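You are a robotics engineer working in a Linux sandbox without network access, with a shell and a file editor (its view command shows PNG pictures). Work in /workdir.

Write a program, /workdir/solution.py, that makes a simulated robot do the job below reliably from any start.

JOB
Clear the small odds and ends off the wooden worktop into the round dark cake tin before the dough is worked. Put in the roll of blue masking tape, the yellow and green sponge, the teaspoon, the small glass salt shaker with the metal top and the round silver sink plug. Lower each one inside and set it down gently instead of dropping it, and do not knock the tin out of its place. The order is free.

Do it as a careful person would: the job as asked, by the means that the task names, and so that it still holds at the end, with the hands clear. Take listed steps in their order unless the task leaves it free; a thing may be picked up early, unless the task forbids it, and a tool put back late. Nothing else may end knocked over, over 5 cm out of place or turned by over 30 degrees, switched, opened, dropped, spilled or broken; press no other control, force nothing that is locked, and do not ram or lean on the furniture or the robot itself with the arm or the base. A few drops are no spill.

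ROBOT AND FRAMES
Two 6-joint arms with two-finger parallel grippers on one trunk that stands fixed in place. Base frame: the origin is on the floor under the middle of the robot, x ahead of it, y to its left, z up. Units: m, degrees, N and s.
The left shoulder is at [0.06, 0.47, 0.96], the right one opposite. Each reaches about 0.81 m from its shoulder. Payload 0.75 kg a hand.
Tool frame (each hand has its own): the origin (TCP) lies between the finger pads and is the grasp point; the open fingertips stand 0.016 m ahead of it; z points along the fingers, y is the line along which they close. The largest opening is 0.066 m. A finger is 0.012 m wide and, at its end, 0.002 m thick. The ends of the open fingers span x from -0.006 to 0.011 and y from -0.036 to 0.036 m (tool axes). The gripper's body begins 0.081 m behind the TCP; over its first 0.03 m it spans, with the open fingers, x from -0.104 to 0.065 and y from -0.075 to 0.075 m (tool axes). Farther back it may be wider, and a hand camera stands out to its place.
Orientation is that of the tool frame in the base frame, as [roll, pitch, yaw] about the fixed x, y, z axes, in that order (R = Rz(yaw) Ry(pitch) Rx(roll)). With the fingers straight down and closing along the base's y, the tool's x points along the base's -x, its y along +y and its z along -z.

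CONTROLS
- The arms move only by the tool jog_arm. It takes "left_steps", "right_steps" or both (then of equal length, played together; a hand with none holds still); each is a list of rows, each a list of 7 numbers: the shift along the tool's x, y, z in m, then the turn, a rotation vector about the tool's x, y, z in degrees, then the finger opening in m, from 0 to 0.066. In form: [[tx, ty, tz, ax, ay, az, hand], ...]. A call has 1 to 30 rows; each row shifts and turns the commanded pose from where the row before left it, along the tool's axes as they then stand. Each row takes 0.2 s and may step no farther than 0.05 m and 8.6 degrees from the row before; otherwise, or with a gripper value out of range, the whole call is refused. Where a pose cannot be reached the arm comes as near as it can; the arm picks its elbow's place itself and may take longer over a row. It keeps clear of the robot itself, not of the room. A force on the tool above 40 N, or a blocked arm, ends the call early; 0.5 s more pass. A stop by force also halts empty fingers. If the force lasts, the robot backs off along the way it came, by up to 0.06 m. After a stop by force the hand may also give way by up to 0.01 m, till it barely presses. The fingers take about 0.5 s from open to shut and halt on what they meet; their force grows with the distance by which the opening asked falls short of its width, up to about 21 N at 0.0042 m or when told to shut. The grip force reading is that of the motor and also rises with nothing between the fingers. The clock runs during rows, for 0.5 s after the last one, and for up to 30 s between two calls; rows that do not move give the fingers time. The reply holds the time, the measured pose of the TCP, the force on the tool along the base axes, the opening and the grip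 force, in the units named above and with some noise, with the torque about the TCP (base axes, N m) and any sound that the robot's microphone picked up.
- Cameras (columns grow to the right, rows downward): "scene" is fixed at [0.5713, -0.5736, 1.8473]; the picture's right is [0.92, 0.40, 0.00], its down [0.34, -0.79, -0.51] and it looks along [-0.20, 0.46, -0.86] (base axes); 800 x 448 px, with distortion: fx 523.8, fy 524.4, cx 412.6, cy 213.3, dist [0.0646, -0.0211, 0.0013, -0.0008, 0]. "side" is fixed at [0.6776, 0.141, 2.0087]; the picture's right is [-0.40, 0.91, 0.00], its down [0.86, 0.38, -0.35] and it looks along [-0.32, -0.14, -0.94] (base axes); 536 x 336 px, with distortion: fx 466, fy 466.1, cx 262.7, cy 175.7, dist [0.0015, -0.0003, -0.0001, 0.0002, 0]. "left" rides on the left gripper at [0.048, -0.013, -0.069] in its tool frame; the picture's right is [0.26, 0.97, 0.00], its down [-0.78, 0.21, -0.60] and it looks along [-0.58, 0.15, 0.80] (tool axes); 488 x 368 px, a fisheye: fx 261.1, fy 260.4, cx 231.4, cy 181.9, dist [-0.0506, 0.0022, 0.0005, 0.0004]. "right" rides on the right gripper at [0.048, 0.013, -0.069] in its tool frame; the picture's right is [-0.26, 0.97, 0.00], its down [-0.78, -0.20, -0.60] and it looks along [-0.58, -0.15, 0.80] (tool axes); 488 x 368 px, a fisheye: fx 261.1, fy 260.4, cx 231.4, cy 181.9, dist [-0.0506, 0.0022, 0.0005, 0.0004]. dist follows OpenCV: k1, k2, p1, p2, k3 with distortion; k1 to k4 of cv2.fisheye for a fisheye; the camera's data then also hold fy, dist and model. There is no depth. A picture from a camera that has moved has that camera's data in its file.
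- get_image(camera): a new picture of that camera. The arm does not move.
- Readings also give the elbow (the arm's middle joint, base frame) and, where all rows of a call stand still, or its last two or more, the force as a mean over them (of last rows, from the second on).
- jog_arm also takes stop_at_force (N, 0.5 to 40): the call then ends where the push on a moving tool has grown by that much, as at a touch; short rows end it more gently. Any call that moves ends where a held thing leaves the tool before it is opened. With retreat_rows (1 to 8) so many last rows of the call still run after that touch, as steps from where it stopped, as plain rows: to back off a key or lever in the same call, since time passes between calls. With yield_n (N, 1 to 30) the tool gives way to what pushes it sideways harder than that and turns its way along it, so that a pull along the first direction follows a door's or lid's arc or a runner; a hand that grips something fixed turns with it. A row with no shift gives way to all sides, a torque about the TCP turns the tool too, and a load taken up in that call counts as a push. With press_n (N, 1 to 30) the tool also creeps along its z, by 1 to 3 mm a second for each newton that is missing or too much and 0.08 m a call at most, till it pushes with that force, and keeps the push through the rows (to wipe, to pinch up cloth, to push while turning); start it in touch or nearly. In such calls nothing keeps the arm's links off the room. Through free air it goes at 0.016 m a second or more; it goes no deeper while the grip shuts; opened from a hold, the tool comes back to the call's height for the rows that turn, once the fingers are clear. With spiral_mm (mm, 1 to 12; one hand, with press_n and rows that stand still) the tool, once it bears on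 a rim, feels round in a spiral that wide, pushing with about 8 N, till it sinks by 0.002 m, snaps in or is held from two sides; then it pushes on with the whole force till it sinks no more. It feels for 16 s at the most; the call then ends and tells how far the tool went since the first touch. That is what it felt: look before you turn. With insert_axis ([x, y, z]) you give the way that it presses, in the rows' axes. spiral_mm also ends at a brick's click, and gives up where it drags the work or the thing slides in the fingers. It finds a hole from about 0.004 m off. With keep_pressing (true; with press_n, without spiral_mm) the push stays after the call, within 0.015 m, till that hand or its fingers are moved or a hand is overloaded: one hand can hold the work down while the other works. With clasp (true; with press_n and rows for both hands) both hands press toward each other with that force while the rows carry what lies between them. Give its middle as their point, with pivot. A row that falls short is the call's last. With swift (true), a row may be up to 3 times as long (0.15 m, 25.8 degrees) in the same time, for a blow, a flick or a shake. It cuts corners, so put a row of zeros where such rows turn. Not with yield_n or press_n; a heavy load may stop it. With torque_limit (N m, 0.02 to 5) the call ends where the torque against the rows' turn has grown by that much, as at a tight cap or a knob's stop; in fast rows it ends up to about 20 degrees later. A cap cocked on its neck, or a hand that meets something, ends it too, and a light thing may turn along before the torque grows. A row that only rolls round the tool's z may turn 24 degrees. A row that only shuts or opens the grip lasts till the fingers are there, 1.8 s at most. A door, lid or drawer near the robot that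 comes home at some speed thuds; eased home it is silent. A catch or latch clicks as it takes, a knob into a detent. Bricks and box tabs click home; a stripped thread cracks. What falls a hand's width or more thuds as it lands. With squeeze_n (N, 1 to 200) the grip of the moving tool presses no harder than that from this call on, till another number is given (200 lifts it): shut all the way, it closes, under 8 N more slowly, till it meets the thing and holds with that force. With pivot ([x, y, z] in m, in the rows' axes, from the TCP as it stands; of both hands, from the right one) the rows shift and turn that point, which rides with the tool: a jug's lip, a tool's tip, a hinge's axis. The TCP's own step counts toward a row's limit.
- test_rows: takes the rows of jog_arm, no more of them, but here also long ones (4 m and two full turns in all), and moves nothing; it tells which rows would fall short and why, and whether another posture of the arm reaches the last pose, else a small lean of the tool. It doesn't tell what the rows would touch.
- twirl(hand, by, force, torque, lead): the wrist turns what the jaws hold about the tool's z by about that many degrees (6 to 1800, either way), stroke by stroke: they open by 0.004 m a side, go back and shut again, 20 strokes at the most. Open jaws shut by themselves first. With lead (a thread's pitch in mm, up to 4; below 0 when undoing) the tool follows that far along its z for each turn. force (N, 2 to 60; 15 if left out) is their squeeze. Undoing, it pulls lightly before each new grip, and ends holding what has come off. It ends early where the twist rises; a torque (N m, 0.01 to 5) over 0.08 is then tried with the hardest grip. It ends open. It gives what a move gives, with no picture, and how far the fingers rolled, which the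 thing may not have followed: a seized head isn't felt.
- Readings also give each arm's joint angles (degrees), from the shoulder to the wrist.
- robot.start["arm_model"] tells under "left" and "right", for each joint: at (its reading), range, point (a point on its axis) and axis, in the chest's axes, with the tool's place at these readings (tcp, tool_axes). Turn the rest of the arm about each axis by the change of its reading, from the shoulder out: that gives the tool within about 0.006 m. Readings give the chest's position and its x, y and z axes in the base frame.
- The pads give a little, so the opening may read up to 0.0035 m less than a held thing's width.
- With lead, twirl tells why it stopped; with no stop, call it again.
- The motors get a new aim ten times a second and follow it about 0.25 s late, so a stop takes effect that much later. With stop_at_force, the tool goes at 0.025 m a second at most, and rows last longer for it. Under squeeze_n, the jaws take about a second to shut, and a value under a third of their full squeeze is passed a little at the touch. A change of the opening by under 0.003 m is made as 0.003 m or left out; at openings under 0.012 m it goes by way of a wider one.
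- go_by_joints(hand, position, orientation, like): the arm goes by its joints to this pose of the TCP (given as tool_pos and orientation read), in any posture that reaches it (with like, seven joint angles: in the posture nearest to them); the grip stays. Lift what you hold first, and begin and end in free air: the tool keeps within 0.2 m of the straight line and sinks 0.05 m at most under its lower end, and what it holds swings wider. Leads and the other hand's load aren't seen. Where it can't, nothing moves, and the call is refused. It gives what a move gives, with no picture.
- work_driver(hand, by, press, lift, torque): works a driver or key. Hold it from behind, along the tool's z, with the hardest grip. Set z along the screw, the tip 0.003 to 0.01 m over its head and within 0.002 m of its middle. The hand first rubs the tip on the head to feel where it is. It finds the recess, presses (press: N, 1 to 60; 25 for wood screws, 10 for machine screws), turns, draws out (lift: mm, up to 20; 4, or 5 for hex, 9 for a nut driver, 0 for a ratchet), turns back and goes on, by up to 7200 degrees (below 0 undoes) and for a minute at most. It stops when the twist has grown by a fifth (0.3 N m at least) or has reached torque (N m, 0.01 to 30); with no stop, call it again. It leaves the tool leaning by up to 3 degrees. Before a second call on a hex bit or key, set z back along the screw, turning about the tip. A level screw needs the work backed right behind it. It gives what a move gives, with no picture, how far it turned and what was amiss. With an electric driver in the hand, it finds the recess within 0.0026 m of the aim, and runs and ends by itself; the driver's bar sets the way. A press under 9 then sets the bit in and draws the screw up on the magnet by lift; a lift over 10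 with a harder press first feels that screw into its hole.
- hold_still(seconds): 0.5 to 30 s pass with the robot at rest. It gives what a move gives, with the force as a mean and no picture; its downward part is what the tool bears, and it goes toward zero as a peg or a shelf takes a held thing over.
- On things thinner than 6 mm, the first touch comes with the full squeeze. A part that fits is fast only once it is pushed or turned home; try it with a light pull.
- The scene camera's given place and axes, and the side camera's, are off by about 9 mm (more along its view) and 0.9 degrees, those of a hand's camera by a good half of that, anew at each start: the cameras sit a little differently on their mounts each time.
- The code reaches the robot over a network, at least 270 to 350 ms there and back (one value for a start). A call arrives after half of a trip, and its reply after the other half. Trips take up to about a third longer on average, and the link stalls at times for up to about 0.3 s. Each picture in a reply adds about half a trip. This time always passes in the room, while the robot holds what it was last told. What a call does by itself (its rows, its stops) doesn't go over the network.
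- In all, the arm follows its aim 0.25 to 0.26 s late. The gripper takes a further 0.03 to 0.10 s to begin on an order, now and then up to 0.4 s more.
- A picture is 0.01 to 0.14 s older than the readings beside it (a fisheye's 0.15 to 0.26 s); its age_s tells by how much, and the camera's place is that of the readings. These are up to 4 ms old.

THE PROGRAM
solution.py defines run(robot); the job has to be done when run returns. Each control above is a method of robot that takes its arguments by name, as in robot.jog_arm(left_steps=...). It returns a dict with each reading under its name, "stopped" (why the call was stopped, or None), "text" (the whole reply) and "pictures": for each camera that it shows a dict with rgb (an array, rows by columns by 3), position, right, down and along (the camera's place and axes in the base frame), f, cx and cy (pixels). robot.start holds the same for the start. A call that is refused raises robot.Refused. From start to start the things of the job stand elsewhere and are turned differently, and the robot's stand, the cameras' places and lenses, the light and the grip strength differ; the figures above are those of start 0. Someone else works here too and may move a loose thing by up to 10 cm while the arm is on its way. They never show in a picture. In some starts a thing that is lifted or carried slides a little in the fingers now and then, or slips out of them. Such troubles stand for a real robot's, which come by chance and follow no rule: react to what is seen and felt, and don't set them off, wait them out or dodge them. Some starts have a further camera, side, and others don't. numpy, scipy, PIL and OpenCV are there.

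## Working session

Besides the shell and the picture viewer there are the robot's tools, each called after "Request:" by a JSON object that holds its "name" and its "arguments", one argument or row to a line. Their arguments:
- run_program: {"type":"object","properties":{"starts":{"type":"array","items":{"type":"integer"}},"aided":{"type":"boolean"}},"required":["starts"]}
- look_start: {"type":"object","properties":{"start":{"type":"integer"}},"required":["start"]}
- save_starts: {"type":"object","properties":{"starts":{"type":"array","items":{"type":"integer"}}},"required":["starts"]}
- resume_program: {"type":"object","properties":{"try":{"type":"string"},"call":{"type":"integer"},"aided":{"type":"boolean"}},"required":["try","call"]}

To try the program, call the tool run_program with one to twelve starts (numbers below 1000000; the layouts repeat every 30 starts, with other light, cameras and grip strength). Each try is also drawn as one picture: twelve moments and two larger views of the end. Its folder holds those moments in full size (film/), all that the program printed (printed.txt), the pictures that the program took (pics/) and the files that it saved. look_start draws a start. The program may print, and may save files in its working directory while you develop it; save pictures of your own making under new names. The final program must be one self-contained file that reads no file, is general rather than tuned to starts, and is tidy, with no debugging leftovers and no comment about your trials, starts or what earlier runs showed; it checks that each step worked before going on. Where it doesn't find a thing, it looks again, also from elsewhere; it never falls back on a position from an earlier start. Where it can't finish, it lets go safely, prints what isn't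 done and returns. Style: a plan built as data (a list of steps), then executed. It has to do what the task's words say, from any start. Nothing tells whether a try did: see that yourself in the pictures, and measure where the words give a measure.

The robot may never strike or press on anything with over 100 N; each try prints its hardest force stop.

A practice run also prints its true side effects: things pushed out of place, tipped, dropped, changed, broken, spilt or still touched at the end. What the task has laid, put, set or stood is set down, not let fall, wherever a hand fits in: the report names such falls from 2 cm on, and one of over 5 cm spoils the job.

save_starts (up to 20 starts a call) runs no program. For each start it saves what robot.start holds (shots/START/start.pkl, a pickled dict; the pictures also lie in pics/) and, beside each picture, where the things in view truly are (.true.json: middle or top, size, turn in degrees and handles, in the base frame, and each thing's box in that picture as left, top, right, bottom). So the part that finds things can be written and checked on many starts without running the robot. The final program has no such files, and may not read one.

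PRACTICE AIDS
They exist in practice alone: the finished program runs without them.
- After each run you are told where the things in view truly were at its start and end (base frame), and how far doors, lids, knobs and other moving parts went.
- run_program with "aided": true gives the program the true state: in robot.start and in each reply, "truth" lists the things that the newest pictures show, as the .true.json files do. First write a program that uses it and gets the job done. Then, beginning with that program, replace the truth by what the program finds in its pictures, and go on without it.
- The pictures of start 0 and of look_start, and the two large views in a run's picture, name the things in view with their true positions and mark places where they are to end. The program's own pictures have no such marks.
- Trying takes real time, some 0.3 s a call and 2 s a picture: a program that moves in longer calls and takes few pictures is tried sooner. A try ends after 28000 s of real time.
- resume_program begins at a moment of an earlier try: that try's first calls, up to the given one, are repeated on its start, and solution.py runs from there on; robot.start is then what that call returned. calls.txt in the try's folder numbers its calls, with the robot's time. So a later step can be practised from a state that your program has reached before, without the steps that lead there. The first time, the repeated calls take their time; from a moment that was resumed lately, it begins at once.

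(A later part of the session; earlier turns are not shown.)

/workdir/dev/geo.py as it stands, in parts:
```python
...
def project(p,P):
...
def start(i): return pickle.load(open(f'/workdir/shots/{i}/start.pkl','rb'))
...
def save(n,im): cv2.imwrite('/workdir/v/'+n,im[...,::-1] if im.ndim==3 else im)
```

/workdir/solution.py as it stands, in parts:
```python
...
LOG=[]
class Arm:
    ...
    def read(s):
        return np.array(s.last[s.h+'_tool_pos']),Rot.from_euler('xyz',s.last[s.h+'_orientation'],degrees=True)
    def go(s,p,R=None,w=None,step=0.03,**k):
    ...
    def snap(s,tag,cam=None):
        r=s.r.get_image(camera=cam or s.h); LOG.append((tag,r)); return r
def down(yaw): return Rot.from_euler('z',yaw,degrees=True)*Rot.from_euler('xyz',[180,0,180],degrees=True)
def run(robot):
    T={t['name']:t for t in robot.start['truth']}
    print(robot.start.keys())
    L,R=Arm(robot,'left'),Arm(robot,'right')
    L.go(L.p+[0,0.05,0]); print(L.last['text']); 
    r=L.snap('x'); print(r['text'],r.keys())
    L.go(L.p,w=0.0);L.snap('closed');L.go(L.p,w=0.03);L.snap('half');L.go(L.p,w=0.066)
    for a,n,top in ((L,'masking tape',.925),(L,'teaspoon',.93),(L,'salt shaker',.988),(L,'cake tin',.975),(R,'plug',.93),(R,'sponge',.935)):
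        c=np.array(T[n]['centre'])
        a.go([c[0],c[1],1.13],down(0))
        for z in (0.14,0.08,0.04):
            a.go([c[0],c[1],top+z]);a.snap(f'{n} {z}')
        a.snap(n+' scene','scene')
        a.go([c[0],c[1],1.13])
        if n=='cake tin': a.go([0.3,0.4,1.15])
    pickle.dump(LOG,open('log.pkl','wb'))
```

View /workdir/v/a.jpg

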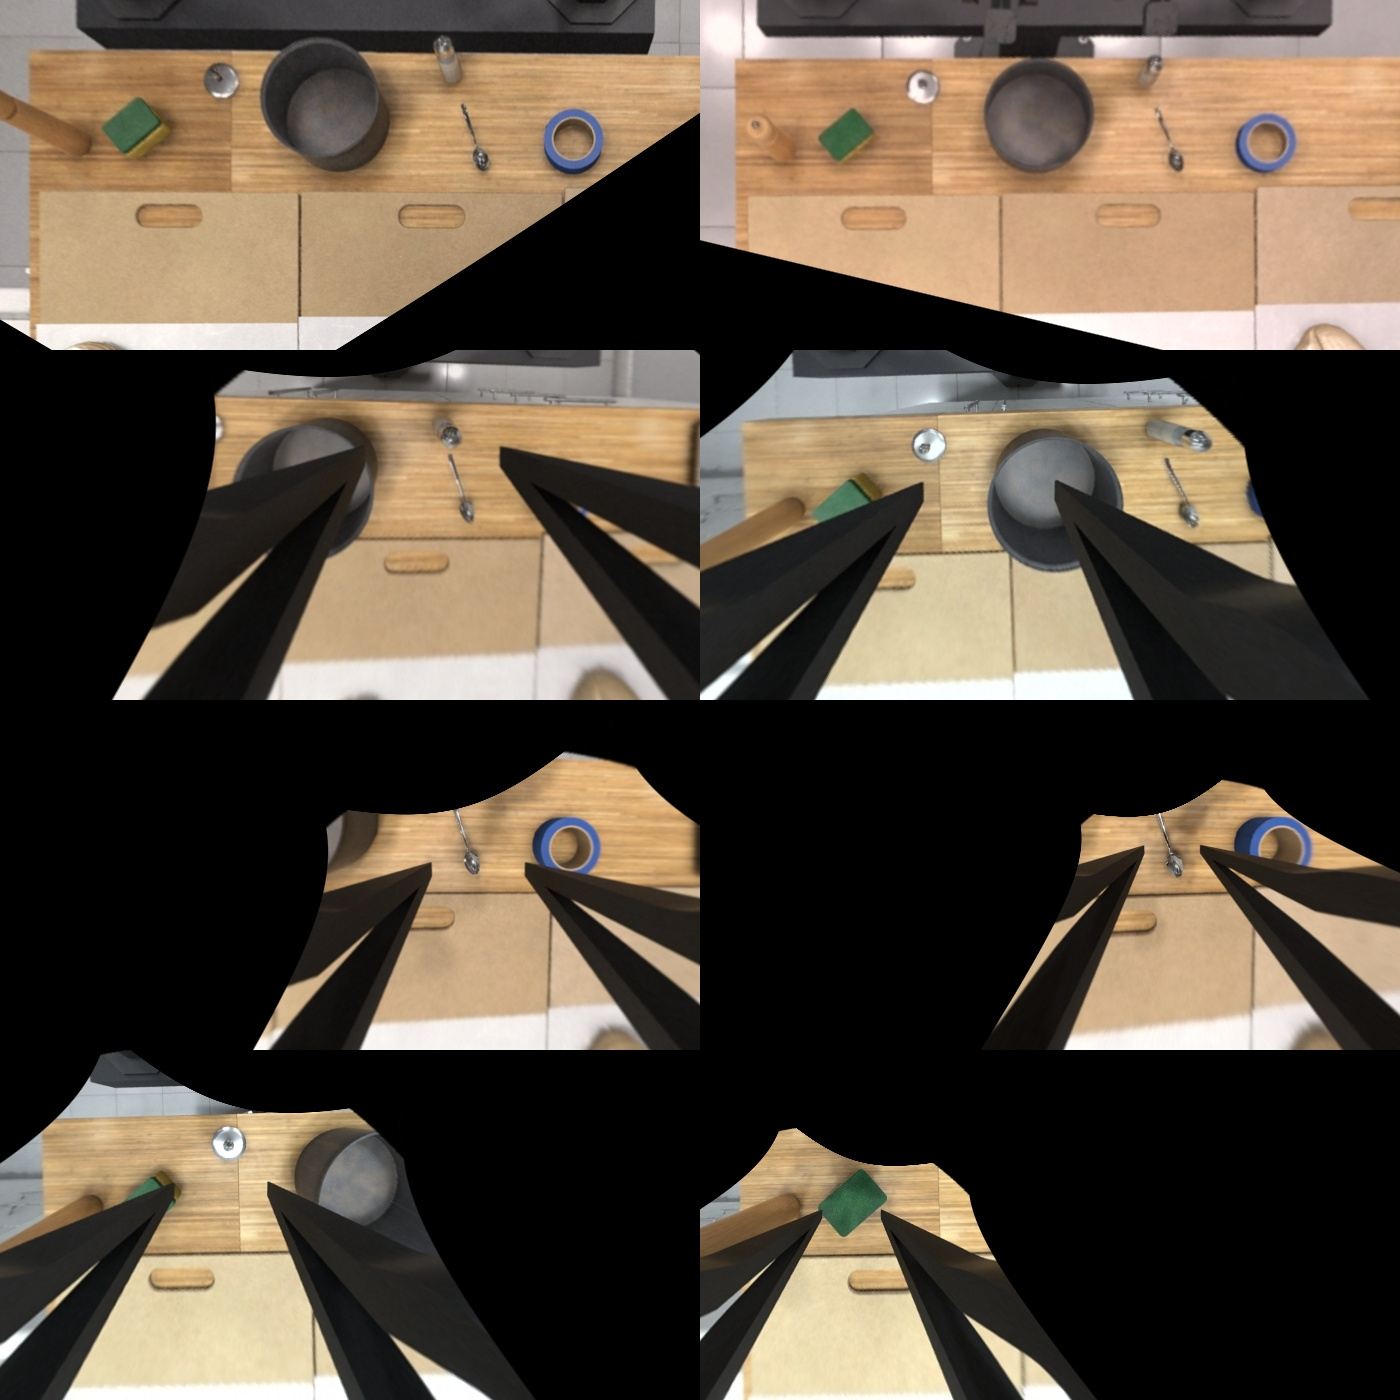

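```bash
cd /workdir; python3 - <<'EOF'
s=open('solution.py').read()
s=s[:s.index('def run(')]
open('dev/base.py','w').write(s)
s+='''
def run(robot):
    T={t['name']:t for t in robot.start['truth']}
    L,R=Arm(robot,'left'),Arm(robot,'right')
    cam=np.array(robot.start['pictures']['scene']['position'])
    p=np.array([0.68,-0.2,1.2])
    v=cam-(p-[0.05,0,0]); v/=np.linalg.norm(v)
    z=np.array([0.5,0.87,0.]); z-=v*(z@v); z/=np.linalg.norm(z)
    R0=Rot.from_matrix(np.c_[-v,np.cross(z,-v),z])
    R.go([0.45,-0.3,1.25])
    R.go(p,R0)
    for w in (0.066,0.0):
      for a in (0,90,-90):
        R.go(p,R0*Rot.from_euler('z',a,degrees=True),w=w)
        last=R.last; R.snap((a,w,last['right_tool_pos'],last['right_orientation']),'scene')
    R.go(p,R0,w=0.066)
    R.go([0.45,-0.3,1.25]);R.go([0.45,-0.3,1.25],down(0))
    # touches
    for xy,f in (((0.48,0.33),3),((0.48,0.33),6),((0.28,0.30),3),((0.45,0.52),3)):
        L.go([*xy,1.05],down(0),w=0.03)
        L.go([*xy,0.945]);L.snap('pre')
        p0=L.p.copy()
        rows=[[0,0,0.003,0,0,0,0.03]]*14
        r=robot.jog_arm(left_steps=rows,stop_at_force=f); L.last=r
        print('TOUCH',f,r['stopped'],r['left_tool_pos'],r['left_ft_force'],r['time']); print(r['text'][:300] if f==6 else '')
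        L.snap('touch')
        r=robot.hold_still(seconds=0.5);print(r['left_tool_pos'],r['left_ft_force'])
        L.p=np.array(r['left_tool_pos'])
        L.go(L.p+[0,0,0.03])
    L.go([0.45,0.52,0.945])
    for z in np.arange(0.936,0.895,-0.004): L.go([0.45,0.52,z])
    L.go([0.45,0.52,1.05])
    print(robot.test_rows(left_steps=[[0,-0.5,0,0,0,0,0.03],[0,-0.4,0,0,0,0,0.03]]))
    r=robot.jog_arm(left_steps=[[-0.04,0,0,0,0,0,0.03]]*12); print(r['stopped'],r['text'][:600])
    pickle.dump(LOG,open('log.pkl','wb'))
'''
open('solution.py','w').write(s)
EOF
```

```text
(no output)
```

Request:
{"name": "run_program", "arguments": {
  "starts": [7],
  "aided": true
}}

```text
start 7: the program ran to its end; ended at 105 s after 60 calls; force stops 0; side effects: none; picture: runs/004_start7/film.png
truly, at the start (base frame, m): masking tape middle [0.319, 0.438, 0.912], turned 104.0 degrees; cake tin middle [0.383, 0.01, 0.937], turned -90.0 degrees; sponge middle [0.407, -0.242, 0.916]; teaspoon middle [0.39, 0.224, 0.907], turned -64.0 degrees; salt shaker middle [0.243, 0.157, 0.944], turned 133.0 degrees; plug middle [0.287, -0.206, 0.913], turned 118.0 degrees; salt mill middle [0.4, -0.48, 0.99], turned -90.0 degrees
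truly, at the end (base frame, m): masking tape middle [0.319, 0.438, 0.912], turned 104.0 degrees; cake tin middle [0.383, 0.01, 0.937], turned -90.0 degrees; sponge middle [0.407, -0.242, 0.916]; teaspoon middle [0.39, 0.224, 0.907], turned -64.0 degrees; salt shaker middle [0.243, 0.157, 0.944], turned 133.0 degrees; plug middle [0.287, -0.206, 0.913], turned 118.0 degrees; salt mill middle [0.4, -0.48, 0.99], turned -90.0 degrees; raw loaf middle [0.859, 0.618, 0.931]; peel board middle [0.85, 0.716, 0.903], turned -90.0 degrees; kitchen scale middle [0.345, 0.86, 0.909], turned -90.0 degrees; peel board middle [0.862, 0.21, 0.903], turned -90.0 degrees
truly, parts that move: top tool unit drawer slides from 0 (shut) to 475 (open) mm: 0 at the start, 0 to 0 on the way, 0 at the end
 1.2, 29.6] None [] 100.8 1.2
left cmd [0.45 0.52 1.05] err [  2.5   0.3 -12.2] rot [-1.2  2.1 -0.2] [0.0, -0.5, -9.0] None [] 103.0 1.7
{'stopped': None, 'text': 'left hand would fall short: row 1, 2 (row 1: the arm is stretched; short by 0.092 m and 0.0 degrees; no clear posture reaches the last pose from here)', 'left hand would fall short': 'row 1, 2 (row 1: the arm is stretched; short by 0.092 m and 0.0 degrees; no clear posture reaches the last pose from here)', 'truth': [{'name': 'masking tape', 'centre': [0.319, 0.438, 0.912], 'size': [0.112, 0.112, 0.025], 'yaw': 104.0, 'tilt': 0, 'foot_top_z': [0.9, 0.925]}, {'name': 'cake tin', 'centre': [0.383, 0.01, 0.937], 'size': [0.21, 0.207, 0.075], 'yaw': -90.0, 'tilt': 0, 'foot_top_z': [0.9, 0.975]}, {'name': 'sponge', 'centre': [0.407, -0.242, 0.916], 'corners': [[0.454, -0.269, 0.903], [0.414, -0.189, 0.903], [0.36, -0.215, 0.917], [0.4, -0.295, 0.929]], 'top_z': 0.932}, {'name': 'teaspoon', 'centre': [0.39, 0.224, 0.907], 'size': [0.14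, 0.029, 0.014], 'yaw': -64.0, 'tilt': 0, 'foot_top_z': [0.9, 0.914], 'handles': [[0.381, 0.241, 0.907]]}, {'name': 'salt shaker', 'centre': [0.243, 0.157, 0.944], 'size': [0.042, 0.042, 0.088], 'yaw': 133.0, 'tilt': 0, 'foot_top_z': [0.9, 0.988]}, {'name': 'plug', 'centre': [0.287, -0.206, 0.913], 'size': [0.068, 0.068, 0.027], 'yaw': 118.0, 'tilt': 0, 'foot_top_z': [0.9, 0.927], 'handles': [[0.287, -0.206, 0.922]]}, {'name': 'salt mill', 'centre': [0.4, -0.48, 0.99], 'size': [0.056, 0.056, 0.18], 'yaw': -90.0, 'tilt': 0, 'foot_top_z': [0.9, 1.08]}, {'name': 'kitchen scale', 'centre': [0.345, 0.86, 0.909], 'size': [0.17, 0.22, 0.018], 'yaw': -90.0, 'tilt': 0, 'foot_top_z': [0.9, 0.918]}, {'name': 'raw loaf', 'centre': [0.859, 0.618, 0.931], 'corners': [[0.959, 0.633, 0.925], [0.919, 0.703, 0.916], [0.755, 0.6, 0.924], [0.835, 0.527, 0.924]], 'top_z': 0.969}], 'pictures': {}}
None time: 105.0
left_tool_pos: [0.5868, 0.524, 1.0538]
left_orientation: [-179.2, 0.2, -179.9]
left_ft_force: [-13.8, -0.2, -3.7]
left_torque: [0.09, -0.31, 0.04]
left_gripper_width: 0.03
left_gripper_force: 0.0
left_joint angles: [-6.2, 47.7, 0.0, 15.5, 0.9, 116.8, -5.7]
left_elbow: [0.3199, 0.4979, 1.118]
left hand out of reach, approached as far as the arm can: row 4 (row 4: the arm is stretched; short by 0.024 m and 0.0 degrees)
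right_tool_pos: [0.3987, -0.357, 1.215]
right_orientation: [-179.9, 0.4, 180.0]
right_ft_force: [3.2, 1.9, 3.0]
right_torque: [-0.01, 0.1, -0.01]
right_gripper_width:
```

```bash
cd /workdir; head -70 runs/004_start7/printed.txt | cut -c1-220 | grep -v "^left_\|^right_" | head -48; cat > dev/t2.py <<'EOF'
import sys;sys.path.insert(0,'dev')
from geo import *
L=pickle.load(open('runs/004_start7/log.pkl','rb'))
ims=[]
for (a,w,p,o),r in L[:6]:
    R=Rot.from_euler('xyz',o,degrees=True); pic=r['pictures']['scene']
    Z,U=np.meshgrid(np.arange(-0.24,0.04,0.0005),np.arange(-0.13,0.13,0.0005),indexing='ij')
    P=np.stack([U*(a!=0),U*(a==0),Z],-1).reshape(-1,3)
    uv=project(pic,R.apply(P)+p).reshape(*Z.shape,2).astype(np.float32)
    im=cv2.remap(pic['rgb'],uv[...,0],uv[...,1],cv2.INTER_CUBIC); im=(255*(im/255.)**0.6).astype(np.uint8)
    for i in range(0,560,40): cv2.line(im,(0,i),(520,i),(255,0,0) if i==480 else (0,160,255),1)
    for i in range(20,520,40): cv2.line(im,(i,0),(i,560),(255,0,0) if i==260 else (0,160,255),1)
    ims.append(im)
save('a.jpg',np.vstack([np.hstack(ims[:3]),np.hstack(ims[3:])]))
EOF
python3 dev/t2.py
```

```text
right cmd [ 0.45 -0.3   1.25] err [-50.9 -57.6 -32.1] rot [-0.  -0.3 -0.2] [-18.1, -5.7, -20.6] None [] 2.1 1.9
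right cmd [ 0.68 -0.2   1.2 ] err [-52.5 -55.4 -35.4] rot [-0.5  0.5  0.1] [-21.9, -1.3, -6.8] None [] 5.3 2.9
right cmd [ 0.68 -0.2   1.2 ] err [-52.1 -55.8 -35. ] rot [-0.3  0.3  0.1] [-18.8, -0.5, -5.4] None [] 6.5 1.7
right cmd [ 0.68 -0.2   1.2 ] err [-50.7 -55.8 -33.9] rot [-0.4 -0.2  0.2] [0.6, -0.5, 3.1] None [] 10.3 3.4
right cmd [ 0.68 -0.2   1.2 ] err [-50.3 -56.2 -34.4] rot [-0.3  0.5  0.1] [-18.3, -2.2, -5.9] None [] 16.4 5.2
right cmd [ 0.68 -0.2   1.2 ] err [-49.9 -56.1 -34.7] rot [-0.4  0.   0. ] [-9.7, 0.0, -1.8] None [] 20.2 3.2
right cmd [ 0.68 -0.2   1.2 ] err [-49.9 -56.  -34.6] rot [-0.3  0.   0.1] [-15.0, -0.6, -5.1] None [] 24.1 3.0
right cmd [ 0.68 -0.2   1.2 ] err [-49.1 -56.5 -35.6] rot [-0.4 -0.1  0.1] [9.1, 0.5, 5.7] None [] 30.1 4.5
right cmd [ 0.68 -0.2   1.2 ] err [-48.9 -56.7 -36.5] rot [-0.5 -0.   0. ] [-12.8, -0.6, -5.5] None [] 34.7 3.9
right cmd [ 0.45 -0.3   1.25] err [-46.  -57.4 -36.5] rot [ 0.2  0.  -0.1] [12.7, -1.1, 5.0] None [] 37.5 2.2
right cmd [ 0.45 -0.3   1.25] err [-51.5 -56.7 -33. ] rot [ 0.1 -0.6  0.1] [-18.0, -6.6, -20.7] None [] 40.7 3.2
left cmd [0.48 0.33 1.05] err [-2.5  0.   0.5] rot [-0.2  0.6  0.2] [-18.8, 5.6, -6.5] None [] 43.5 2.6
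left cmd [0.48  0.33  0.945] err [ 1.  -0.9  4.1] rot [-0.4 -0.2  0.2] [1.7, -1.9, 6.0] None [] 45.4 2.2
TOUCH 3 stopped in row 14 (left hand): the force on the tool changed by as much as was asked; the commanded pose now lies on the row's line, as far along as the tool got [0.4817, 0.3289, 0.9169] [1.4, 0.4, 1.0] 49.3

[0.4797, 0.3286, 0.9168] [-2.6, 0.0, -1.7]
left cmd [0.4797 0.3286 0.9468] err [ -2.2   0.9 -14. ] rot [-0.   2.2  0.2] [0.1, -0.3, -9.0] None [] 52.4 1.2
left cmd [0.48 0.33 1.05] err [  2.5   0.9 -13.4] rot [-0.1  2.1  0.2] [-1.4, -1.1, -9.2] None [] 54.1 1.5
left cmd [0.48  0.33  0.945] err [1.6 1.  6.3] rot [-0.8 -0.2  0.2] [-3.9, 0.7, 3.4] None [] 55.9 1.4
TOUCH 6 stopped in row 14 (left hand): the force on the tool changed by as much as was asked; the commanded pose now lies on the row's line, as far along as the tool got [0.4821, 0.3305, 0.9167] [1.8, 0.8, 1.2] 60.0
time: 60.0
[0.4804, 0.331, 0.917] [-3.5, 1.6, -0.9]
left cmd [0.4804 0.331  0.947 ] err [ -2.1   0.7 -14.6] rot [-0.   2.1  0.3] [-0.6, 0.5, -9.1] None [] 63.2 1.9
left cmd [0.28 0.3  1.05] err [ 3.7 -1.1 -0.9] rot [ 0.1  0.5 -0. ] [12.7, -8.2, 3.2] None [] 65.8 2.0
left cmd [0.28  0.3   0.945] err [ 2.4 -0.7  7.2] rot [-0.7 -0.6 -0. ] [1.9, 0.9, 7.5] None [] 67.5 1.7
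TOUCH 3 stopped in row 14 (left hand): the force on the tool changed by as much as was asked; the commanded pose now lies on the row's line, as far along as the tool got [0.2823, 0.2987, 0.9167] [-1.6, 2.7, -1.6] 71.6

[0.2802, 0.2997, 0.917] [-3.9, 2.2, -2.1]
left cmd [0.2802 0.2997 0.947 ] err [-1.7  1.1 -8. ] rot [ 0.6  1.1 -0. ] [0.8, -0.6, -11.2] None [] 74.7 1.7
left cmd [0.45 0.52 1.05] err [-1.4 -1.5 -2.5] rot [-0.7 -0.   0.1] [-15.9, -3.2, -8.1] None [] 77.8 2.5
left cmd [0.45  0.52  0.945] err [ 1.2 -0.8  2.1] rot [-0.6 -0.4  0.2] [3.3, 0.2, 7.4] None [] 79.5 1.4
TOUCH 3 stopped in row 13 (left hand): the force on the tool changed by as much as was asked; the commanded pose now lies on the row's line, as far along as the tool got [0.4504, 0.519, 0.9164] [-5.1, -0.8, -1.5] 83.3

[0.4486, 0.5184, 0.9167] [-9.6, -1.8, -1.5]
left cmd [0.4486 0.5184 0.9467] err [ -0.7  -0.1 -12.6] rot [-1.1  2.2  0. ] [-0.8, -1.2, -9.6] None [] 86.4 1.5
left cmd [0.45  0.52  0.945] err [-1.5 -0.6 -9.4] rot [-1.1  2.   0. ] [-1.4, -1.2, -7.8] None [] 87.6 1.0
left cmd [0.45  0.52  0.936] err [ 3.   0.3 -0.9] rot [-0.9  0.7  0. ] [10.5, 1.0, 4.5] None [] 88.8 0.8
left cmd [0.45  0.52  0.932] err [2.7 0.1 0.8] rot [-0.9  0.5  0. ] [8.8, 0.4, 3.4] None [] 90.0 1.0
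left cmd [0.45  0.52  0.928] err [3.  0.2 3.4] rot [-0.9  0.3  0.1] [7.1, 0.4, 5.8] None [] 91.2 0.9
left cmd [0.45  0.52  0.924] err [3.4 0.4 4.8] rot [-0.8 -0.1 -0. ] [4.5, 0.3, 6.4] None [] 92.4 1.6
left cmd [0.45 0.52 0.92] err [3.4 0.3 6.5] rot [-0.8 -0.3  0.1] [2.6, 0.7, 7.2] None [] 93.6 1.0
left cmd [0.45  0.52  0.916] err [2.8 0.3 7.1] rot [-0.8 -0.3  0.1] [2.0, -0.4, 7.3] None [] 94.8 1.1
left cmd [0.45  0.52  0.912] err [3.2 0.3 7.2] rot [-0.8 -0.4  0.1] [2.4, 0.4, 6.5] None [] 96.0 1.1
left cmd [0.45  0.52  0.908] err [3.5 0.3 8.1] rot [-0.8 -0.4  0.1] [7.2, 0.1, 12.1] None [] 97.2 1.1
left cmd [0.45  0.52  0.904] err [ 3.7  0.5 11.8] rot [-0.7 -0.6 -0.1] [6.8, 0.8, 19.8] None [] 98.4 1.7
left cmd [0.45 0.52 0.9 ] err [ 3.7  0.5 15.7] rot [-0.7 -1.  -0.1] [1.9, 0.6, 26.6] None [] 99.6 1.0
left cmd [0.45  0.52  0.896] err [ 3.8  0.6 19.6] rot [-0.7 -1.2 -0.1] [0.5, 1.2, 29.6] None [] 100.8 1.2
left cmd [0.45 0.52 1.05] err [  2.5   0.3 -12.2] rot [-1.2  2.1 -0.2] [0.0, -0.5, -9.0] None [] 103.0 1.7
```

View /workdir/v/a.jpg

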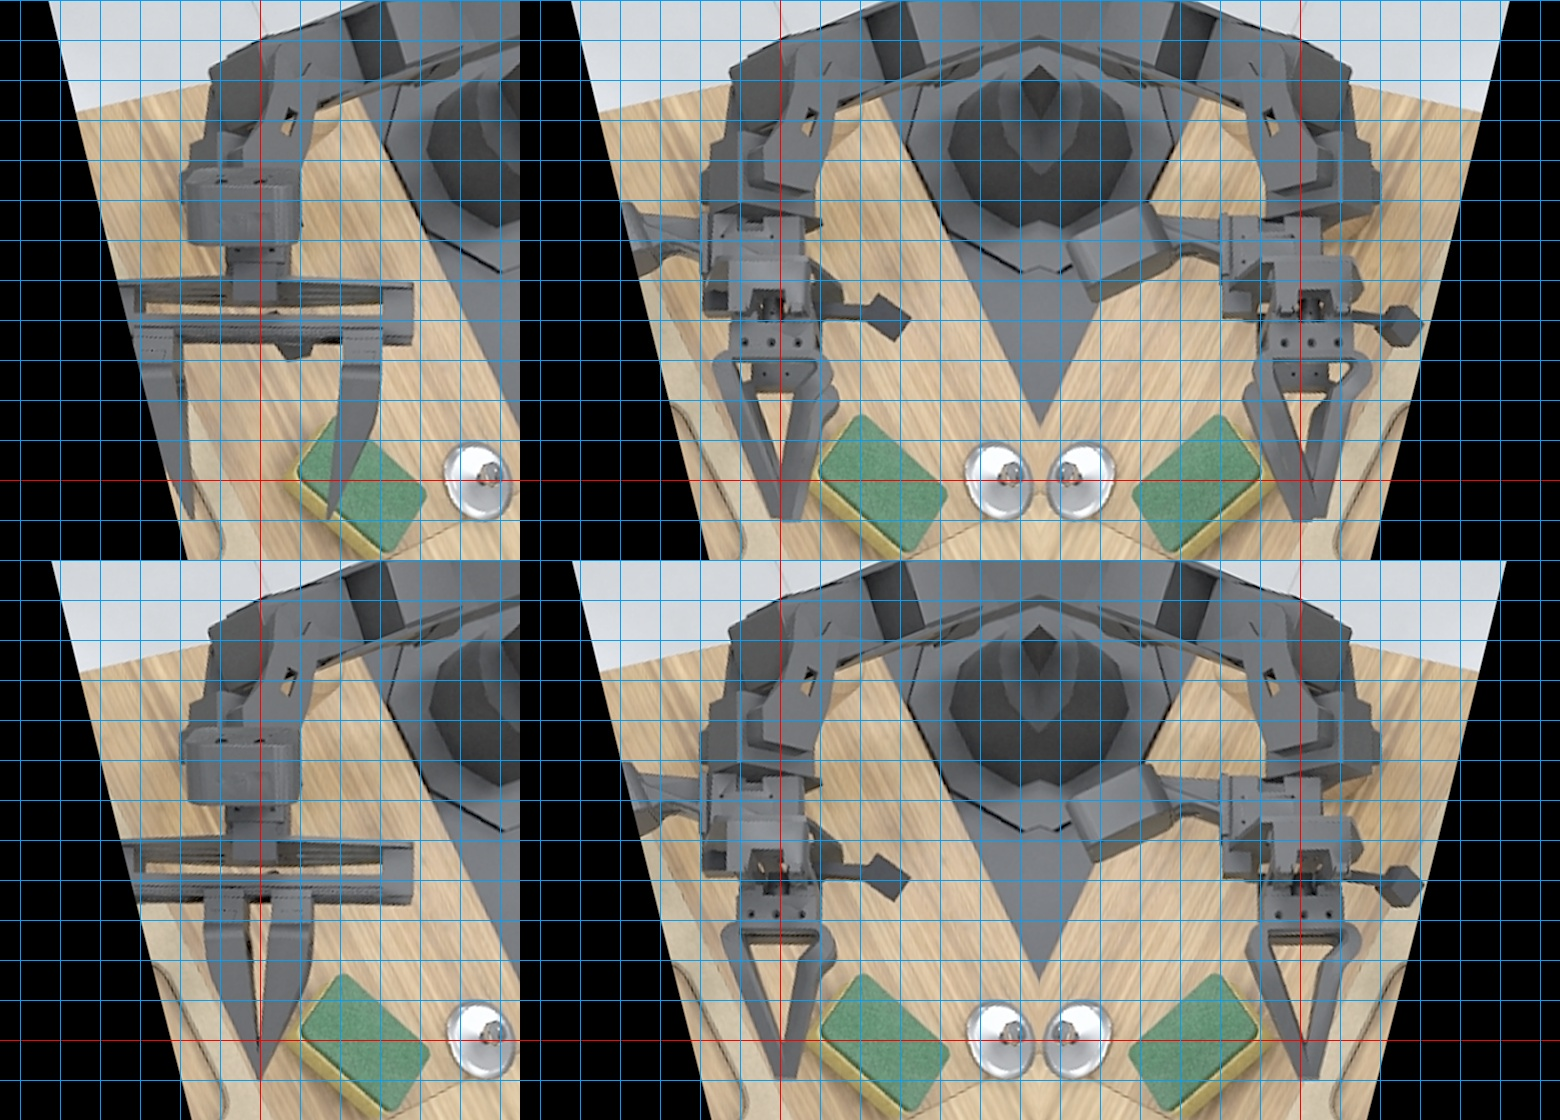

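```bash
cd /workdir; cp dev/base.py solution.py; cat >> solution.py <<'EOF'

def touch(a,depth,tag):
    d=a.R.inv().apply([0,0,-0.003])
    r=a.r.jog_arm(**{a.h+'_steps':[[*map(float,d),0,0,0,a.w]]*int(depth/0.003)},stop_at_force=3); a.last=r
    print('TOUCH',tag,(r['stopped'] or '')[:18],r[a.h+'_tool_pos'],r[a.h+'_ft_force'])
    a.p=np.array(r[a.h+'_tool_pos'])-[0,0,0.004]
def run(robot):
    T={t['name']:t for t in robot.start['truth']}
    L,R=Arm(robot,'left'),Arm(robot,'right')
    m=np.array(T['salt mill']['centre']); c=np.array(T['cake tin']['centre'])
    R.go([0.3,-0.47,1.17],w=0.0)
    R.go([0.36,-0.47,1.14]); R.go([m[0],m[1],1.13]); touch(R,0.06,'tip'); R.go([m[0],m[1],1.14])
    for tag,o,yaw in (('rail',(0,0.066),0),('rail2',(0,-0.066),0),('fisheye',(0.053,0.01),180),('d405',(-0.088,0),0)):
        q=m-down(yaw).apply([o[0],o[1],0])
        R.go([q[0],q[1],1.14],down(yaw if yaw==0 else 90)); 
        if yaw: 
            q=m-down(160).apply([o[0],o[1],0]); R.go([q[0],q[1],1.14],down(160))
        R.go([q[0],q[1],1.035]); touch(R,0.075,tag); R.snap(tag,'scene'); R.go([q[0],q[1],1.14])
        if yaw: R.go(R.p,down(80))
    R.go([0.3,-0.47,1.17],down(0),w=0.066)
    L.go([0.33,0.15,1.1],w=0.0);L.go([c[0]-0.03,c[1]+0.04,1.04]);L.go([c[0]-0.03,c[1]+0.04,0.95]);touch(L,0.06,'floor');L.go([c[0]-0.03,c[1]+0.04,1.04])
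    L.go([c[0]-0.058,c[1]+0.083,1.04]);L.go([c[0]-0.058,c[1]+0.083,1.015]);touch(L,0.04,'rim');L.go([c[0]-0.058,c[1]+0.083,1.04],w=0.066)
    az=np.degrees(np.arctan2(c[1]-0.47,c[0]-0.06))
    def lean(y,t): return Rot.from_euler('z',y,degrees=True)*Rot.from_euler('y',-t,degrees=True)*down(0)
    L.go([c[0],c[1],1.05],lean(az,20));L.snap('tin near')
    L.go([0.33,0.15,1.1],down(az));L.go(L.p,down(az+90));L.go(L.p,down(az+165))
    L.go([c[0],c[1],1.05],lean(az+165,-25));L.snap('tin flip');print(L.last['left_joint angles']);L.snap('s','scene')
    L.go([c[0],c[1],1.0]);L.snap('tin flip');L.go([c[0],c[1],1.0],w=0.02);L.snap('tin flip')
    L.go([c[0],c[1],1.06],w=0.066)
    for n in ('teaspoon','salt shaker','masking tape'):
        q=T[n]['centre'];az=np.degrees(np.arctan2(q[1]-0.47,q[0]-0.06))
        L.go([q[0],q[1],1.08],lean(az+160,-25));L.snap(n);L.go([q[0],q[1],1.03]);L.snap(n);L.go([q[0],q[1],1.08])
    pickle.dump(LOG,open('log.pkl','wb'))
EOF
```

```text
(no output)
```

Request:
{"name": "run_program", "arguments": {
  "starts": [7],
  "aided": true
}}

```text
start 7: the program ran to its end; ended at 110 s after 65 calls; force stops 0; side effects: none; picture: runs/005_start7/film.png
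truly, at the start (base frame, m): masking tape middle [0.319, 0.438, 0.912], turned 104.0 degrees; cake tin middle [0.383, 0.01, 0.937], turned -90.0 degrees; sponge middle [0.407, -0.242, 0.916]; teaspoon middle [0.39, 0.224, 0.907], turned -64.0 degrees; salt shaker middle [0.243, 0.157, 0.944], turned 133.0 degrees; plug middle [0.287, -0.206, 0.913], turned 118.0 degrees; salt mill middle [0.4, -0.48, 0.99], turned -90.0 degrees
truly, at the end (base frame, m): masking tape middle [0.319, 0.438, 0.912], turned 104.0 degrees; cake tin middle [0.387, -0.004, 0.937], turned -87.0 degrees; sponge middle [0.407, -0.242, 0.916]; teaspoon middle [0.39, 0.224, 0.907], turned -64.0 degrees; salt shaker middle [0.243, 0.157, 0.944], turned 133.0 degrees; plug middle [0.287, -0.206, 0.913], turned 118.0 degrees; salt mill middle [0.4, -0.48, 0.99], turned -90.0 degrees
truly, parts that move: left pantry cupboard door turns from 0 (shut) to 108 (open) degrees: 0 at the start, 0 to 0 on the way, 0 at the end; kitchen scale tare button slides from 0 (shut) to 2 (open) mm: -0 at the start, -0 to -0 on the way, -0 at the end
0.353 0.05  0.95 ] err [  2.3   0.9 -15.6] rot [ 1.7  0.9 -0. ] [15.4, -21.3, 1.0] None [] 60.1 1.9
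TOUCH floor stopped in row 8 ( [0.355, 0.0507, 0.9204] [7.2, -10.0, 4.7]
left cmd [0.353 0.05  1.04 ] err [-0.6  0.7 10. ] rot [-0.  -0.3 -0.1] [-17.3, 24.7, -12.9] None [] 64.6 3.0
left cmd [0.325 0.093 1.04 ] err [ 0.2 -3.4 -4.4] rot [ 1.6  0.7 -0.1] [14.7, -22.8, 7.8] None [] 66.0 1.4
left cmd [0.325 0.093 1.015] err [-0.8 -2.1 -4.3] rot [ 1.6  0.8 -0.1] [13.8, -21.0, 5.4] None [] 67.2 1.2
TOUCH rim stopped in row 10  [0.3243, 0.0909, 0.9914] [4.5, -6.7, 4.7]
left cmd [0.325 0.093 1.04 ] err [-0.7  0.7 -2.9] rot [ 1.1  0.6 -0.2] [-6.4, 6.6, -9.1] None [] 71.4 2.2
left cmd [0.383 0.01  1.05 ] err [-3.5  2.4  8.9] rot [ 0.5 -0.1  0.1] [-16.2, 19.4, -9.9] None [] 74.0 2.1
left cmd [0.33 0.15 1.1 ] err [ 1.9 -2.8 -3. ] rot [ 0.6  0.4 -0.1] [11.2, -14.3, 5.5] None [] 76.7 1.9
left cmd [0.33 0.15 1.1 ] err [ 0.7 -1.5 -3. ] rot [ 0.8  0.8 -0.6] [10.5, -12.8, 7.1] None [] 80.1 3.5
left cmd [0.33 0.15 1.1 ] err [ 0.9 -0.6 -2.9] rot [ 0.9  0.8 -0.3] [10.7, -12.8, 8.1] None [] 83.1 2.3
left cmd [0.383 0.01  1.05 ] err [-0.1  5.3  7.2] rot [ 0.3 -0.1  0. ] [-12.6, 18.1, -8.0] None [] 85.4 3.1
[52.0, 24.6, 0.0, 59.5, 7.6, 72.4, 161.3]
left cmd [0.383 0.01  1.   ] err [1.  1.7 9.9] rot [-0.  -0.3  0.3] [4.3, -5.3, 6.6] None [] 87.6 1.5
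left cmd [0.383 0.01  1.   ] err [0.4 1.8 9.2] rot [ 0.1 -0.3  0.1] [-5.0, 7.2, -2.2] None [] 89.4 1.2
left cmd [0.383 0.01  1.06 ] err [-2.4  3.2  8.2] rot [ 0.1 -0.3 -0. ] [-15.0, 20.8, -11.4] None [] 91.5 1.9
left cmd [0.39  0.224 1.08 ] err [ 1.7 -0.4 -0.2] rot [ 0.4  0.6 -0.1] [13.2, -9.8, 4.1] None [] 94.0 3.6
left cmd [0.39  0.224 1.03 ] err [0.2 0.8 6.3] rot [ 0.1  0.2 -0.1] [7.4, -6.0, 4.8] None [] 95.9 1.6
left cmd [0.39  0.224 1.08 ] err [-0.9  0.6 -5.7] rot [ 0.7  1.2 -0.5] [-0.2, -1.1, -9.7] None [] 97.7 1.4
left cmd [0.243 0.157 1.08 ] err [2.2 0.9 2.4] rot [0.4 0.3 0.2] [10.5, -11.6, 6.3] None [] 99.9 2.6
left cmd [0.243 0.157 1.03 ] err [1.1 2.9 7.2] rot [ 0.1 -0.2  0.2] [6.1, -6.3, 6.5] None [] 101.7 1.5
left cmd [0.243 0.157 1.08 ] err [-0.3  2.4 -2.3] rot [1.  0.6 0. ] [1.4, -0.3, -8.9] None [] 103.5 1.5
left cmd [0.319 0.438 1.08 ] err [-0.7  1.9  6.5] rot [-0.7 -0.1 -0.1] [4.7, -0.4, 0.1] None [] 106.5 4.0
left cmd [0.319 0.438 1.03 ] err [-1.2  2.6  8. ] rot [-0.5 -0.1  0.2] [3.9, 1.1, 6.9] None [] 108.4 1.7
left cmd [0.319 0.438 1.08 ] err [-2.2  2.2  2.4] rot [-0.6  0.3 -0.1] [-2.4, -1.3, -10.2] None [] 110.2 1.5
```

```bash
cd /workdir; grep -A1 TOUCH runs/005_start7/printed.txt | cut -c1-150; grep -B3 "TOUCH floor" runs/005_start7/printed.txt; python3 -c "
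import sys;sys.path.insert(0,'dev')
from geo import *
L=pickle.load(open('runs/005_start7/log.pkl','rb'))
ims=[r['pictures'][k]['rgb'] for t,r in L for k in r['pictures'] if k!='scene']
ims=[ims[i] for i in (0,1,3,4,5,6,7,8,9)]
sc=[cv2.resize(r['pictures']['scene']['rgb'][150:420,0:366],None,fx=1,fy=1) for t,r in L[:4]]
save('a.jpg',np.vstack([np.hstack(ims[j:j+3]) for j in range(0,9,3)]+[np.hstack(sc)]))
"
```

```text
TOUCH tip stopped in row 3 ( [0.3973, -0.479, 1.1286] [-12.2, 1.3, -11.5]
right cmd [ 0.4  -0.48  1.14] err [0.8 0.5 5.2] rot [-0.   0.2 -0. ] [-14.0, 1.4, -13.8] None [] 6.7 2.4
--
TOUCH rail stopped in row 14  [0.4044, -0.5463, 1.007] [-1.1, -0.6, -0.6]
right cmd [ 0.4   -0.546  1.14 ] err [-3.7  0.5  4.8] rot [ 0.3 -0.  -0.1] [-14.1, 3.6, -14.0] None [] 16.0 2.8
--
TOUCH rail2 stopped in row 15  [0.3983, -0.4154, 1.003] [-4.2, -1.7, -4.4]
right cmd [ 0.4   -0.414  1.14 ] err [-1.9  0.2  5.7] rot [-0.2  0.1 -0.2] [-13.5, -2.6, -12.9] None [] 26.0 3.0
--
TOUCH fisheye stopped in row 13  [0.353, -0.4512, 1.0094] [-4.6, -0.2, -5.2]
right cmd [ 0.3536 -0.4525  1.14  ] err [-2.3 -0.5  6.7] rot [-0.  -0.1  0. ] [-11.5, 1.0, -12.4] None [] 39.8 2.4
--
TOUCH d405 stopped in row 12  [0.3115, -0.4794, 1.0117] [-4.6, -0.7, -6.4]
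right cmd [ 0.312 -0.48   1.14 ] err [-2.   0.1  6.7] rot [0.1 0.1 0.3] [-9.8, 1.0, -12.2] None [] 53.4 2.4
--
TOUCH floor stopped in row 8 ( [0.355, 0.0507, 0.9204] [7.2, -10.0, 4.7]
left cmd [0.353 0.05  1.04 ] err [-0.6  0.7 10. ] rot [-0.  -0.3 -0.1] [-17.3, 24.7, -12.9] None [] 64.6 3.0
--
TOUCH rim stopped in row 10  [0.3243, 0.0909, 0.9914] [4.5, -6.7, 4.7]
left cmd [0.325 0.093 1.04 ] err [-0.7  0.7 -2.9] rot [ 1.1  0.6 -0.2] [-6.4, 6.6, -9.1] None [] 71.4 2.2
left cmd [0.33 0.15 1.1 ] err [-0.2  3.6  2.2] rot [ 0.2  0.  -0. ] [-11.6, 14.7, -10.2] None [] 56.6 2.0
left cmd [0.353 0.05  1.04 ] err [2.2 1.7 2.1] rot [ 0.  -0.3 -0. ] [-16.3, 24.3, -12.6] None [] 58.4 2.6
left cmd [0.353 0.05  0.95 ] err [  2.3   0.9 -15.6] rot [ 1.7  0.9 -0. ] [15.4, -21.3, 1.0] None [] 60.1 1.9
TOUCH floor stopped in row 8 ( [0.355, 0.0507, 0.9204] [7.2, -10.0, 4.7]
```

View /workdir/v/a.jpg

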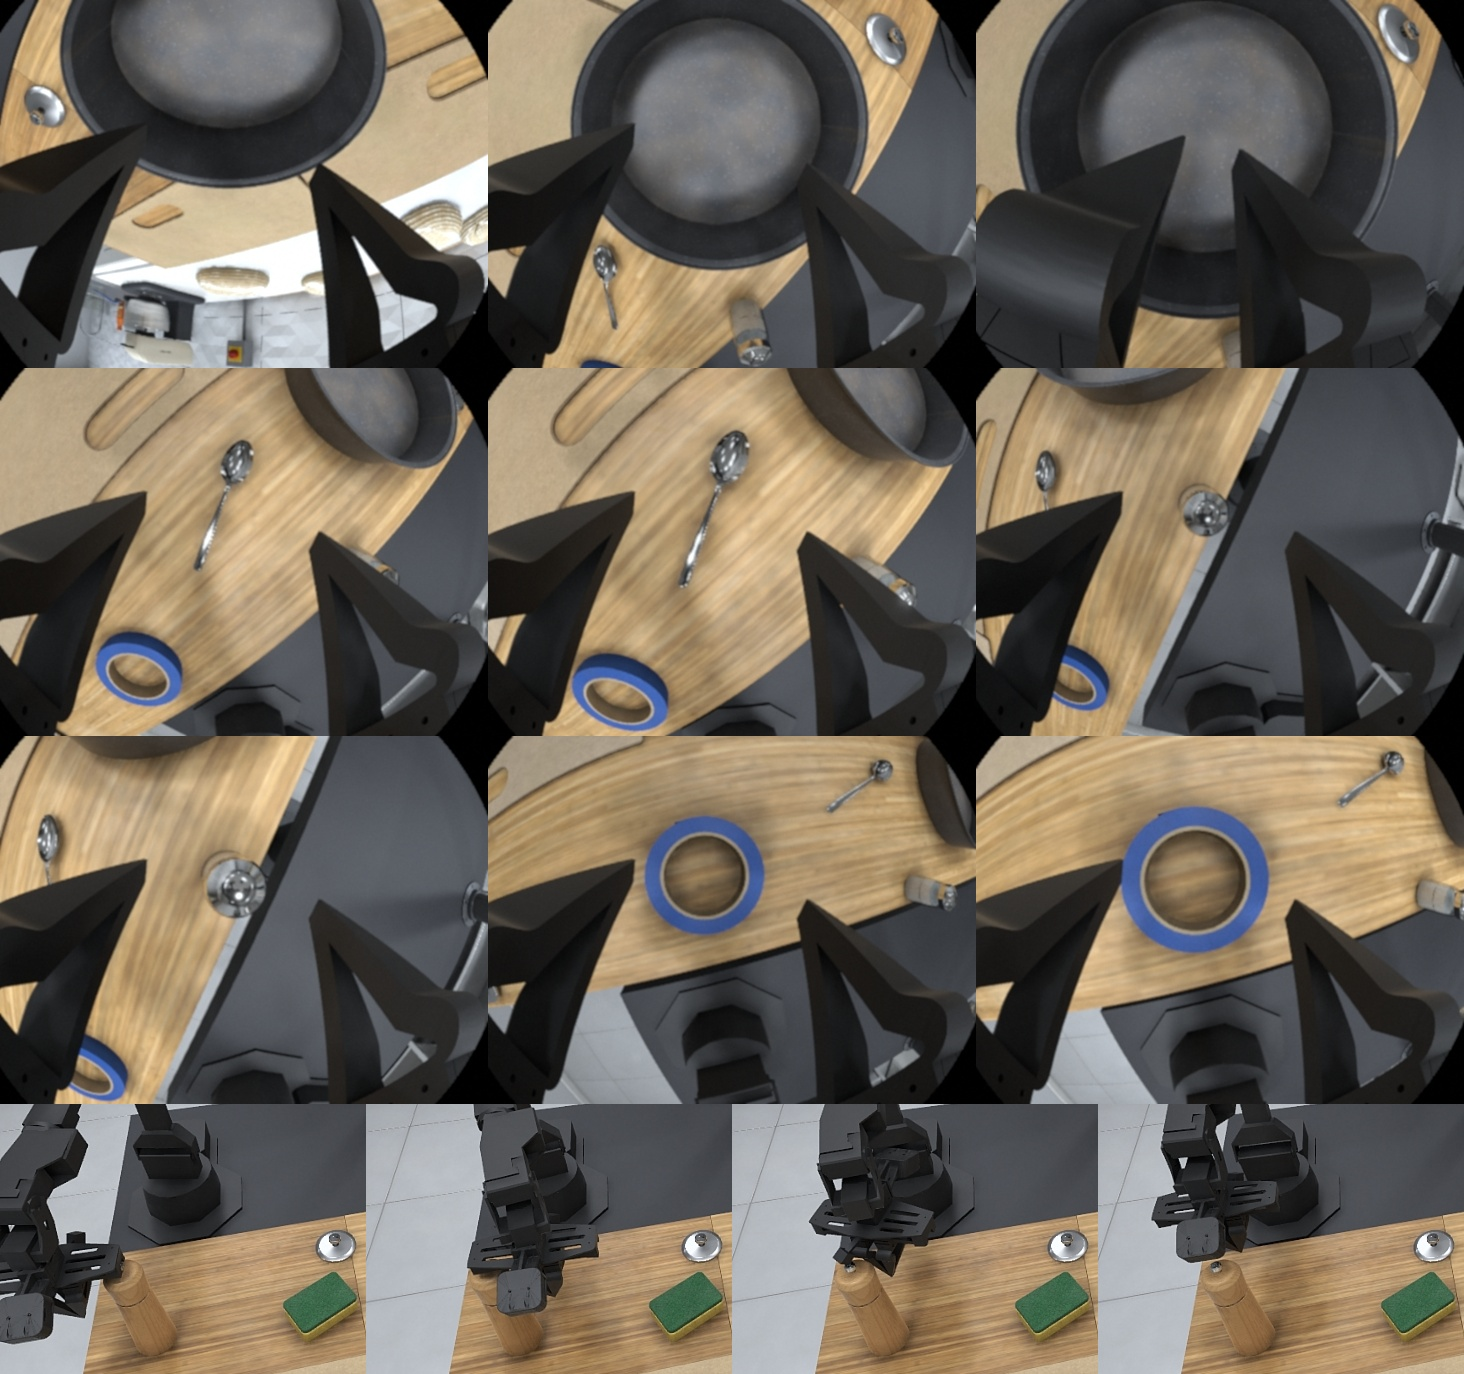

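```bash
cd /workdir; cat > dev/kin.py <<'EOF'
import numpy as np
from scipy.spatial.transform import Rotation as Rot
UPPER,FORE,WRIST=0.3059,0.3000,0.1997
SHOULDER={'left':np.array([0.06,0.47,0.96]),'right':np.array([0.06,-0.47,0.96])}
TOOL=np.array([[0,0,1.],[0,1,0],[-1,0,0]])
def rot(axis,a):
    a=np.asarray(a,float);c,s=np.cos(a),np.sin(a);i,j=(axis+1)%3,(axis+2)%3
    m=np.zeros(a.shape+(3,3));m[...,axis,axis]=1;m[...,i,i]=m[...,j,j]=c;m[...,j,i]=s;m[...,i,j]=-s
    return m
def joints(h,p,R):
    w=p-WRIST*R[...,2]-SHOULDER[h]
    d=np.linalg.norm(w,axis=-1);az=np.arctan2(w[...,1],w[...,0])
    bend=np.arccos(np.clip((d*d-UPPER**2-FORE**2)/(2*UPPER*FORE),-1,1))
    lift=np.arcsin(w[...,2]/d)+np.arctan2(FORE*np.sin(bend),UPPER+FORE*np.cos(bend))
    m=np.swapaxes(rot(2,az)@rot(1,bend-lift),-1,-2)@R@TOOL.T
    return np.stack([az,lift,bend,np.arctan2(m[...,1,0],-m[...,2,0]),np.arccos(np.clip(m[...,0,0],-1,1)),np.arctan2(m[...,0,1],m[...,0,2])],-1)
def pose(h,q):
    az,lift,bend,a,b,c=np.moveaxis(q,-1,0)
    U=rot(2,az)@rot(1,-lift);F=U@rot(1,bend);R=F@rot(0,a)@rot(1,b)@rot(0,c)@TOOL
    return SHOULDER[h]+UPPER*U[...,0]+FORE*F[...,0]+WRIST*R[...,2],R
def attitude(yaw,lean): return rot(2,yaw)@rot(1,np.pi-np.asarray(lean))
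EOF
cp dev/kin.py solution.py; cat >> solution.py <<'EOF'
import pickle
LOG=[]
class Arm:
    def __init__(s,robot,h):
        s.r=robot;s.h=h;s.last=robot.start
        s.p,s.R=s.read();s.w=0.066
    def read(s):
        return np.array(s.last[s.h+'_tool_pos']),Rot.from_euler('xyz',s.last[s.h+'_orientation'],degrees=True).as_matrix()
    def go(s,p,R=None,w=None,step=0.03,joint=False):
        R=s.R if R is None else R; w=s.w if w is None else w; p=np.array(p,float)
        q0,q1=joints(s.h,s.p,s.R),joints(s.h,p,R)
        n=int(max(1,np.ceil(np.linalg.norm(p-s.p)/step),np.ceil(np.degrees(np.abs(q1-q0).max())/6.5) if joint else 1))
        rows=[];pc,Rc=s.p,s.R;Q=[q0]
        for i in range(1,n+1):
            pn,Rn=pose(s.h,q0+(q1-q0)*i/n) if joint else (s.p+(p-s.p)*i/n,R)
            rows.append([*(Rc.T@(pn-pc)),*Rot.from_matrix(Rc.T@Rn).as_rotvec(degrees=True),w]);pc,Rc=pn,Rn;Q.append(joints(s.h,pn,Rn))
        rows.append([0]*6+[w])
        for i in range(0,len(rows),30):
            s.last=s.r.jog_arm(**{s.h+'_steps':[[float(v) for v in r] for r in rows[i:i+30]]})
            if 'reach' in s.last['text'] or s.last['stopped'] or 'short' in s.last['text']: print([l for l in s.last['text'].split('\n') if 'reach' in l or 'short' in l],s.last['stopped'])
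        s.p,s.R,s.w=pc,Rc,w
        LOG.append(('move',s.h,np.array(Q),joints(s.h,*s.read()),s.last[s.h+'_joint angles'],s.last[s.h+'_ft_force']))
    def snap(s,tag):
        r=s.r.get_image(camera=s.h); LOG.append(('pic',s.h,tag,r['pictures'][s.h],s.read(),s.w,r['truth']))
def ok(h,p,R):
    q=np.degrees(joints(h,np.array(p),R)); return q[2]>16 and q[4]<122 and abs(q[5])<170
def run(robot):
    T={t['name']:t for t in robot.start['truth']}
    rng=np.random.default_rng(int(T['plug']['centre'][0]*1e4))
    A={h:Arm(robot,h) for h in SHOULDER}
    def park(a): a.go([0.27,SHOULDER[a.h][1],1.16],attitude(0,0),joint=True,w=0.066)
    for a in A.values(): park(a); a.snap('park')
    for h,n,top in (('left','masking tape',.925),('left','teaspoon',.935),('left','salt shaker',.988),('left','cake tin',.975),('right','plug',.93),('right','sponge',.935),('right','cake tin',.975)):
        a=A[h];c=np.array(T[n]['centre']);az=np.arctan2(*(c-SHOULDER[h])[1::-1])
        for kind in (0,1):
            for _ in range(200):
                R=attitude(az+rng.uniform(-1.7,1.7),0) if kind==0 else attitude(az+rng.choice([-1,1])*rng.uniform(2.2,2.9),-np.radians(rng.uniform(15,35)))
                if all(ok(h,[c[0],c[1],z],R) for z in (max(1.06,top+0.07),top+0.03)): break
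            else: continue
            if h=='right' and n!='cake tin' and c[1]<-0.36: R=attitude(0,0)
            zs=(max(1.06,top+0.07),top+0.05,top+0.03)
            hi=np.array([c[0],c[1],1.13])
            while not ok(h,hi,R) and hi[2]>zs[0]: hi[2]-=0.01
            a.go(hi,R,joint=True)
            for z in zs:
                a.go([c[0]+rng.normal()*0.004,c[1]+rng.normal()*0.004,z],step=0.02);a.snap(n)
            for _ in range(2): a.go(a.p+[*rng.normal(size=2)*0.003,0.001])
            a.go(hi)
        if n=='cake tin': park(a)
    LOG.append(('start',robot.start))
    pickle.dump(LOG,open('log.pkl','wb'))
EOF
```

```text
(no output)
```

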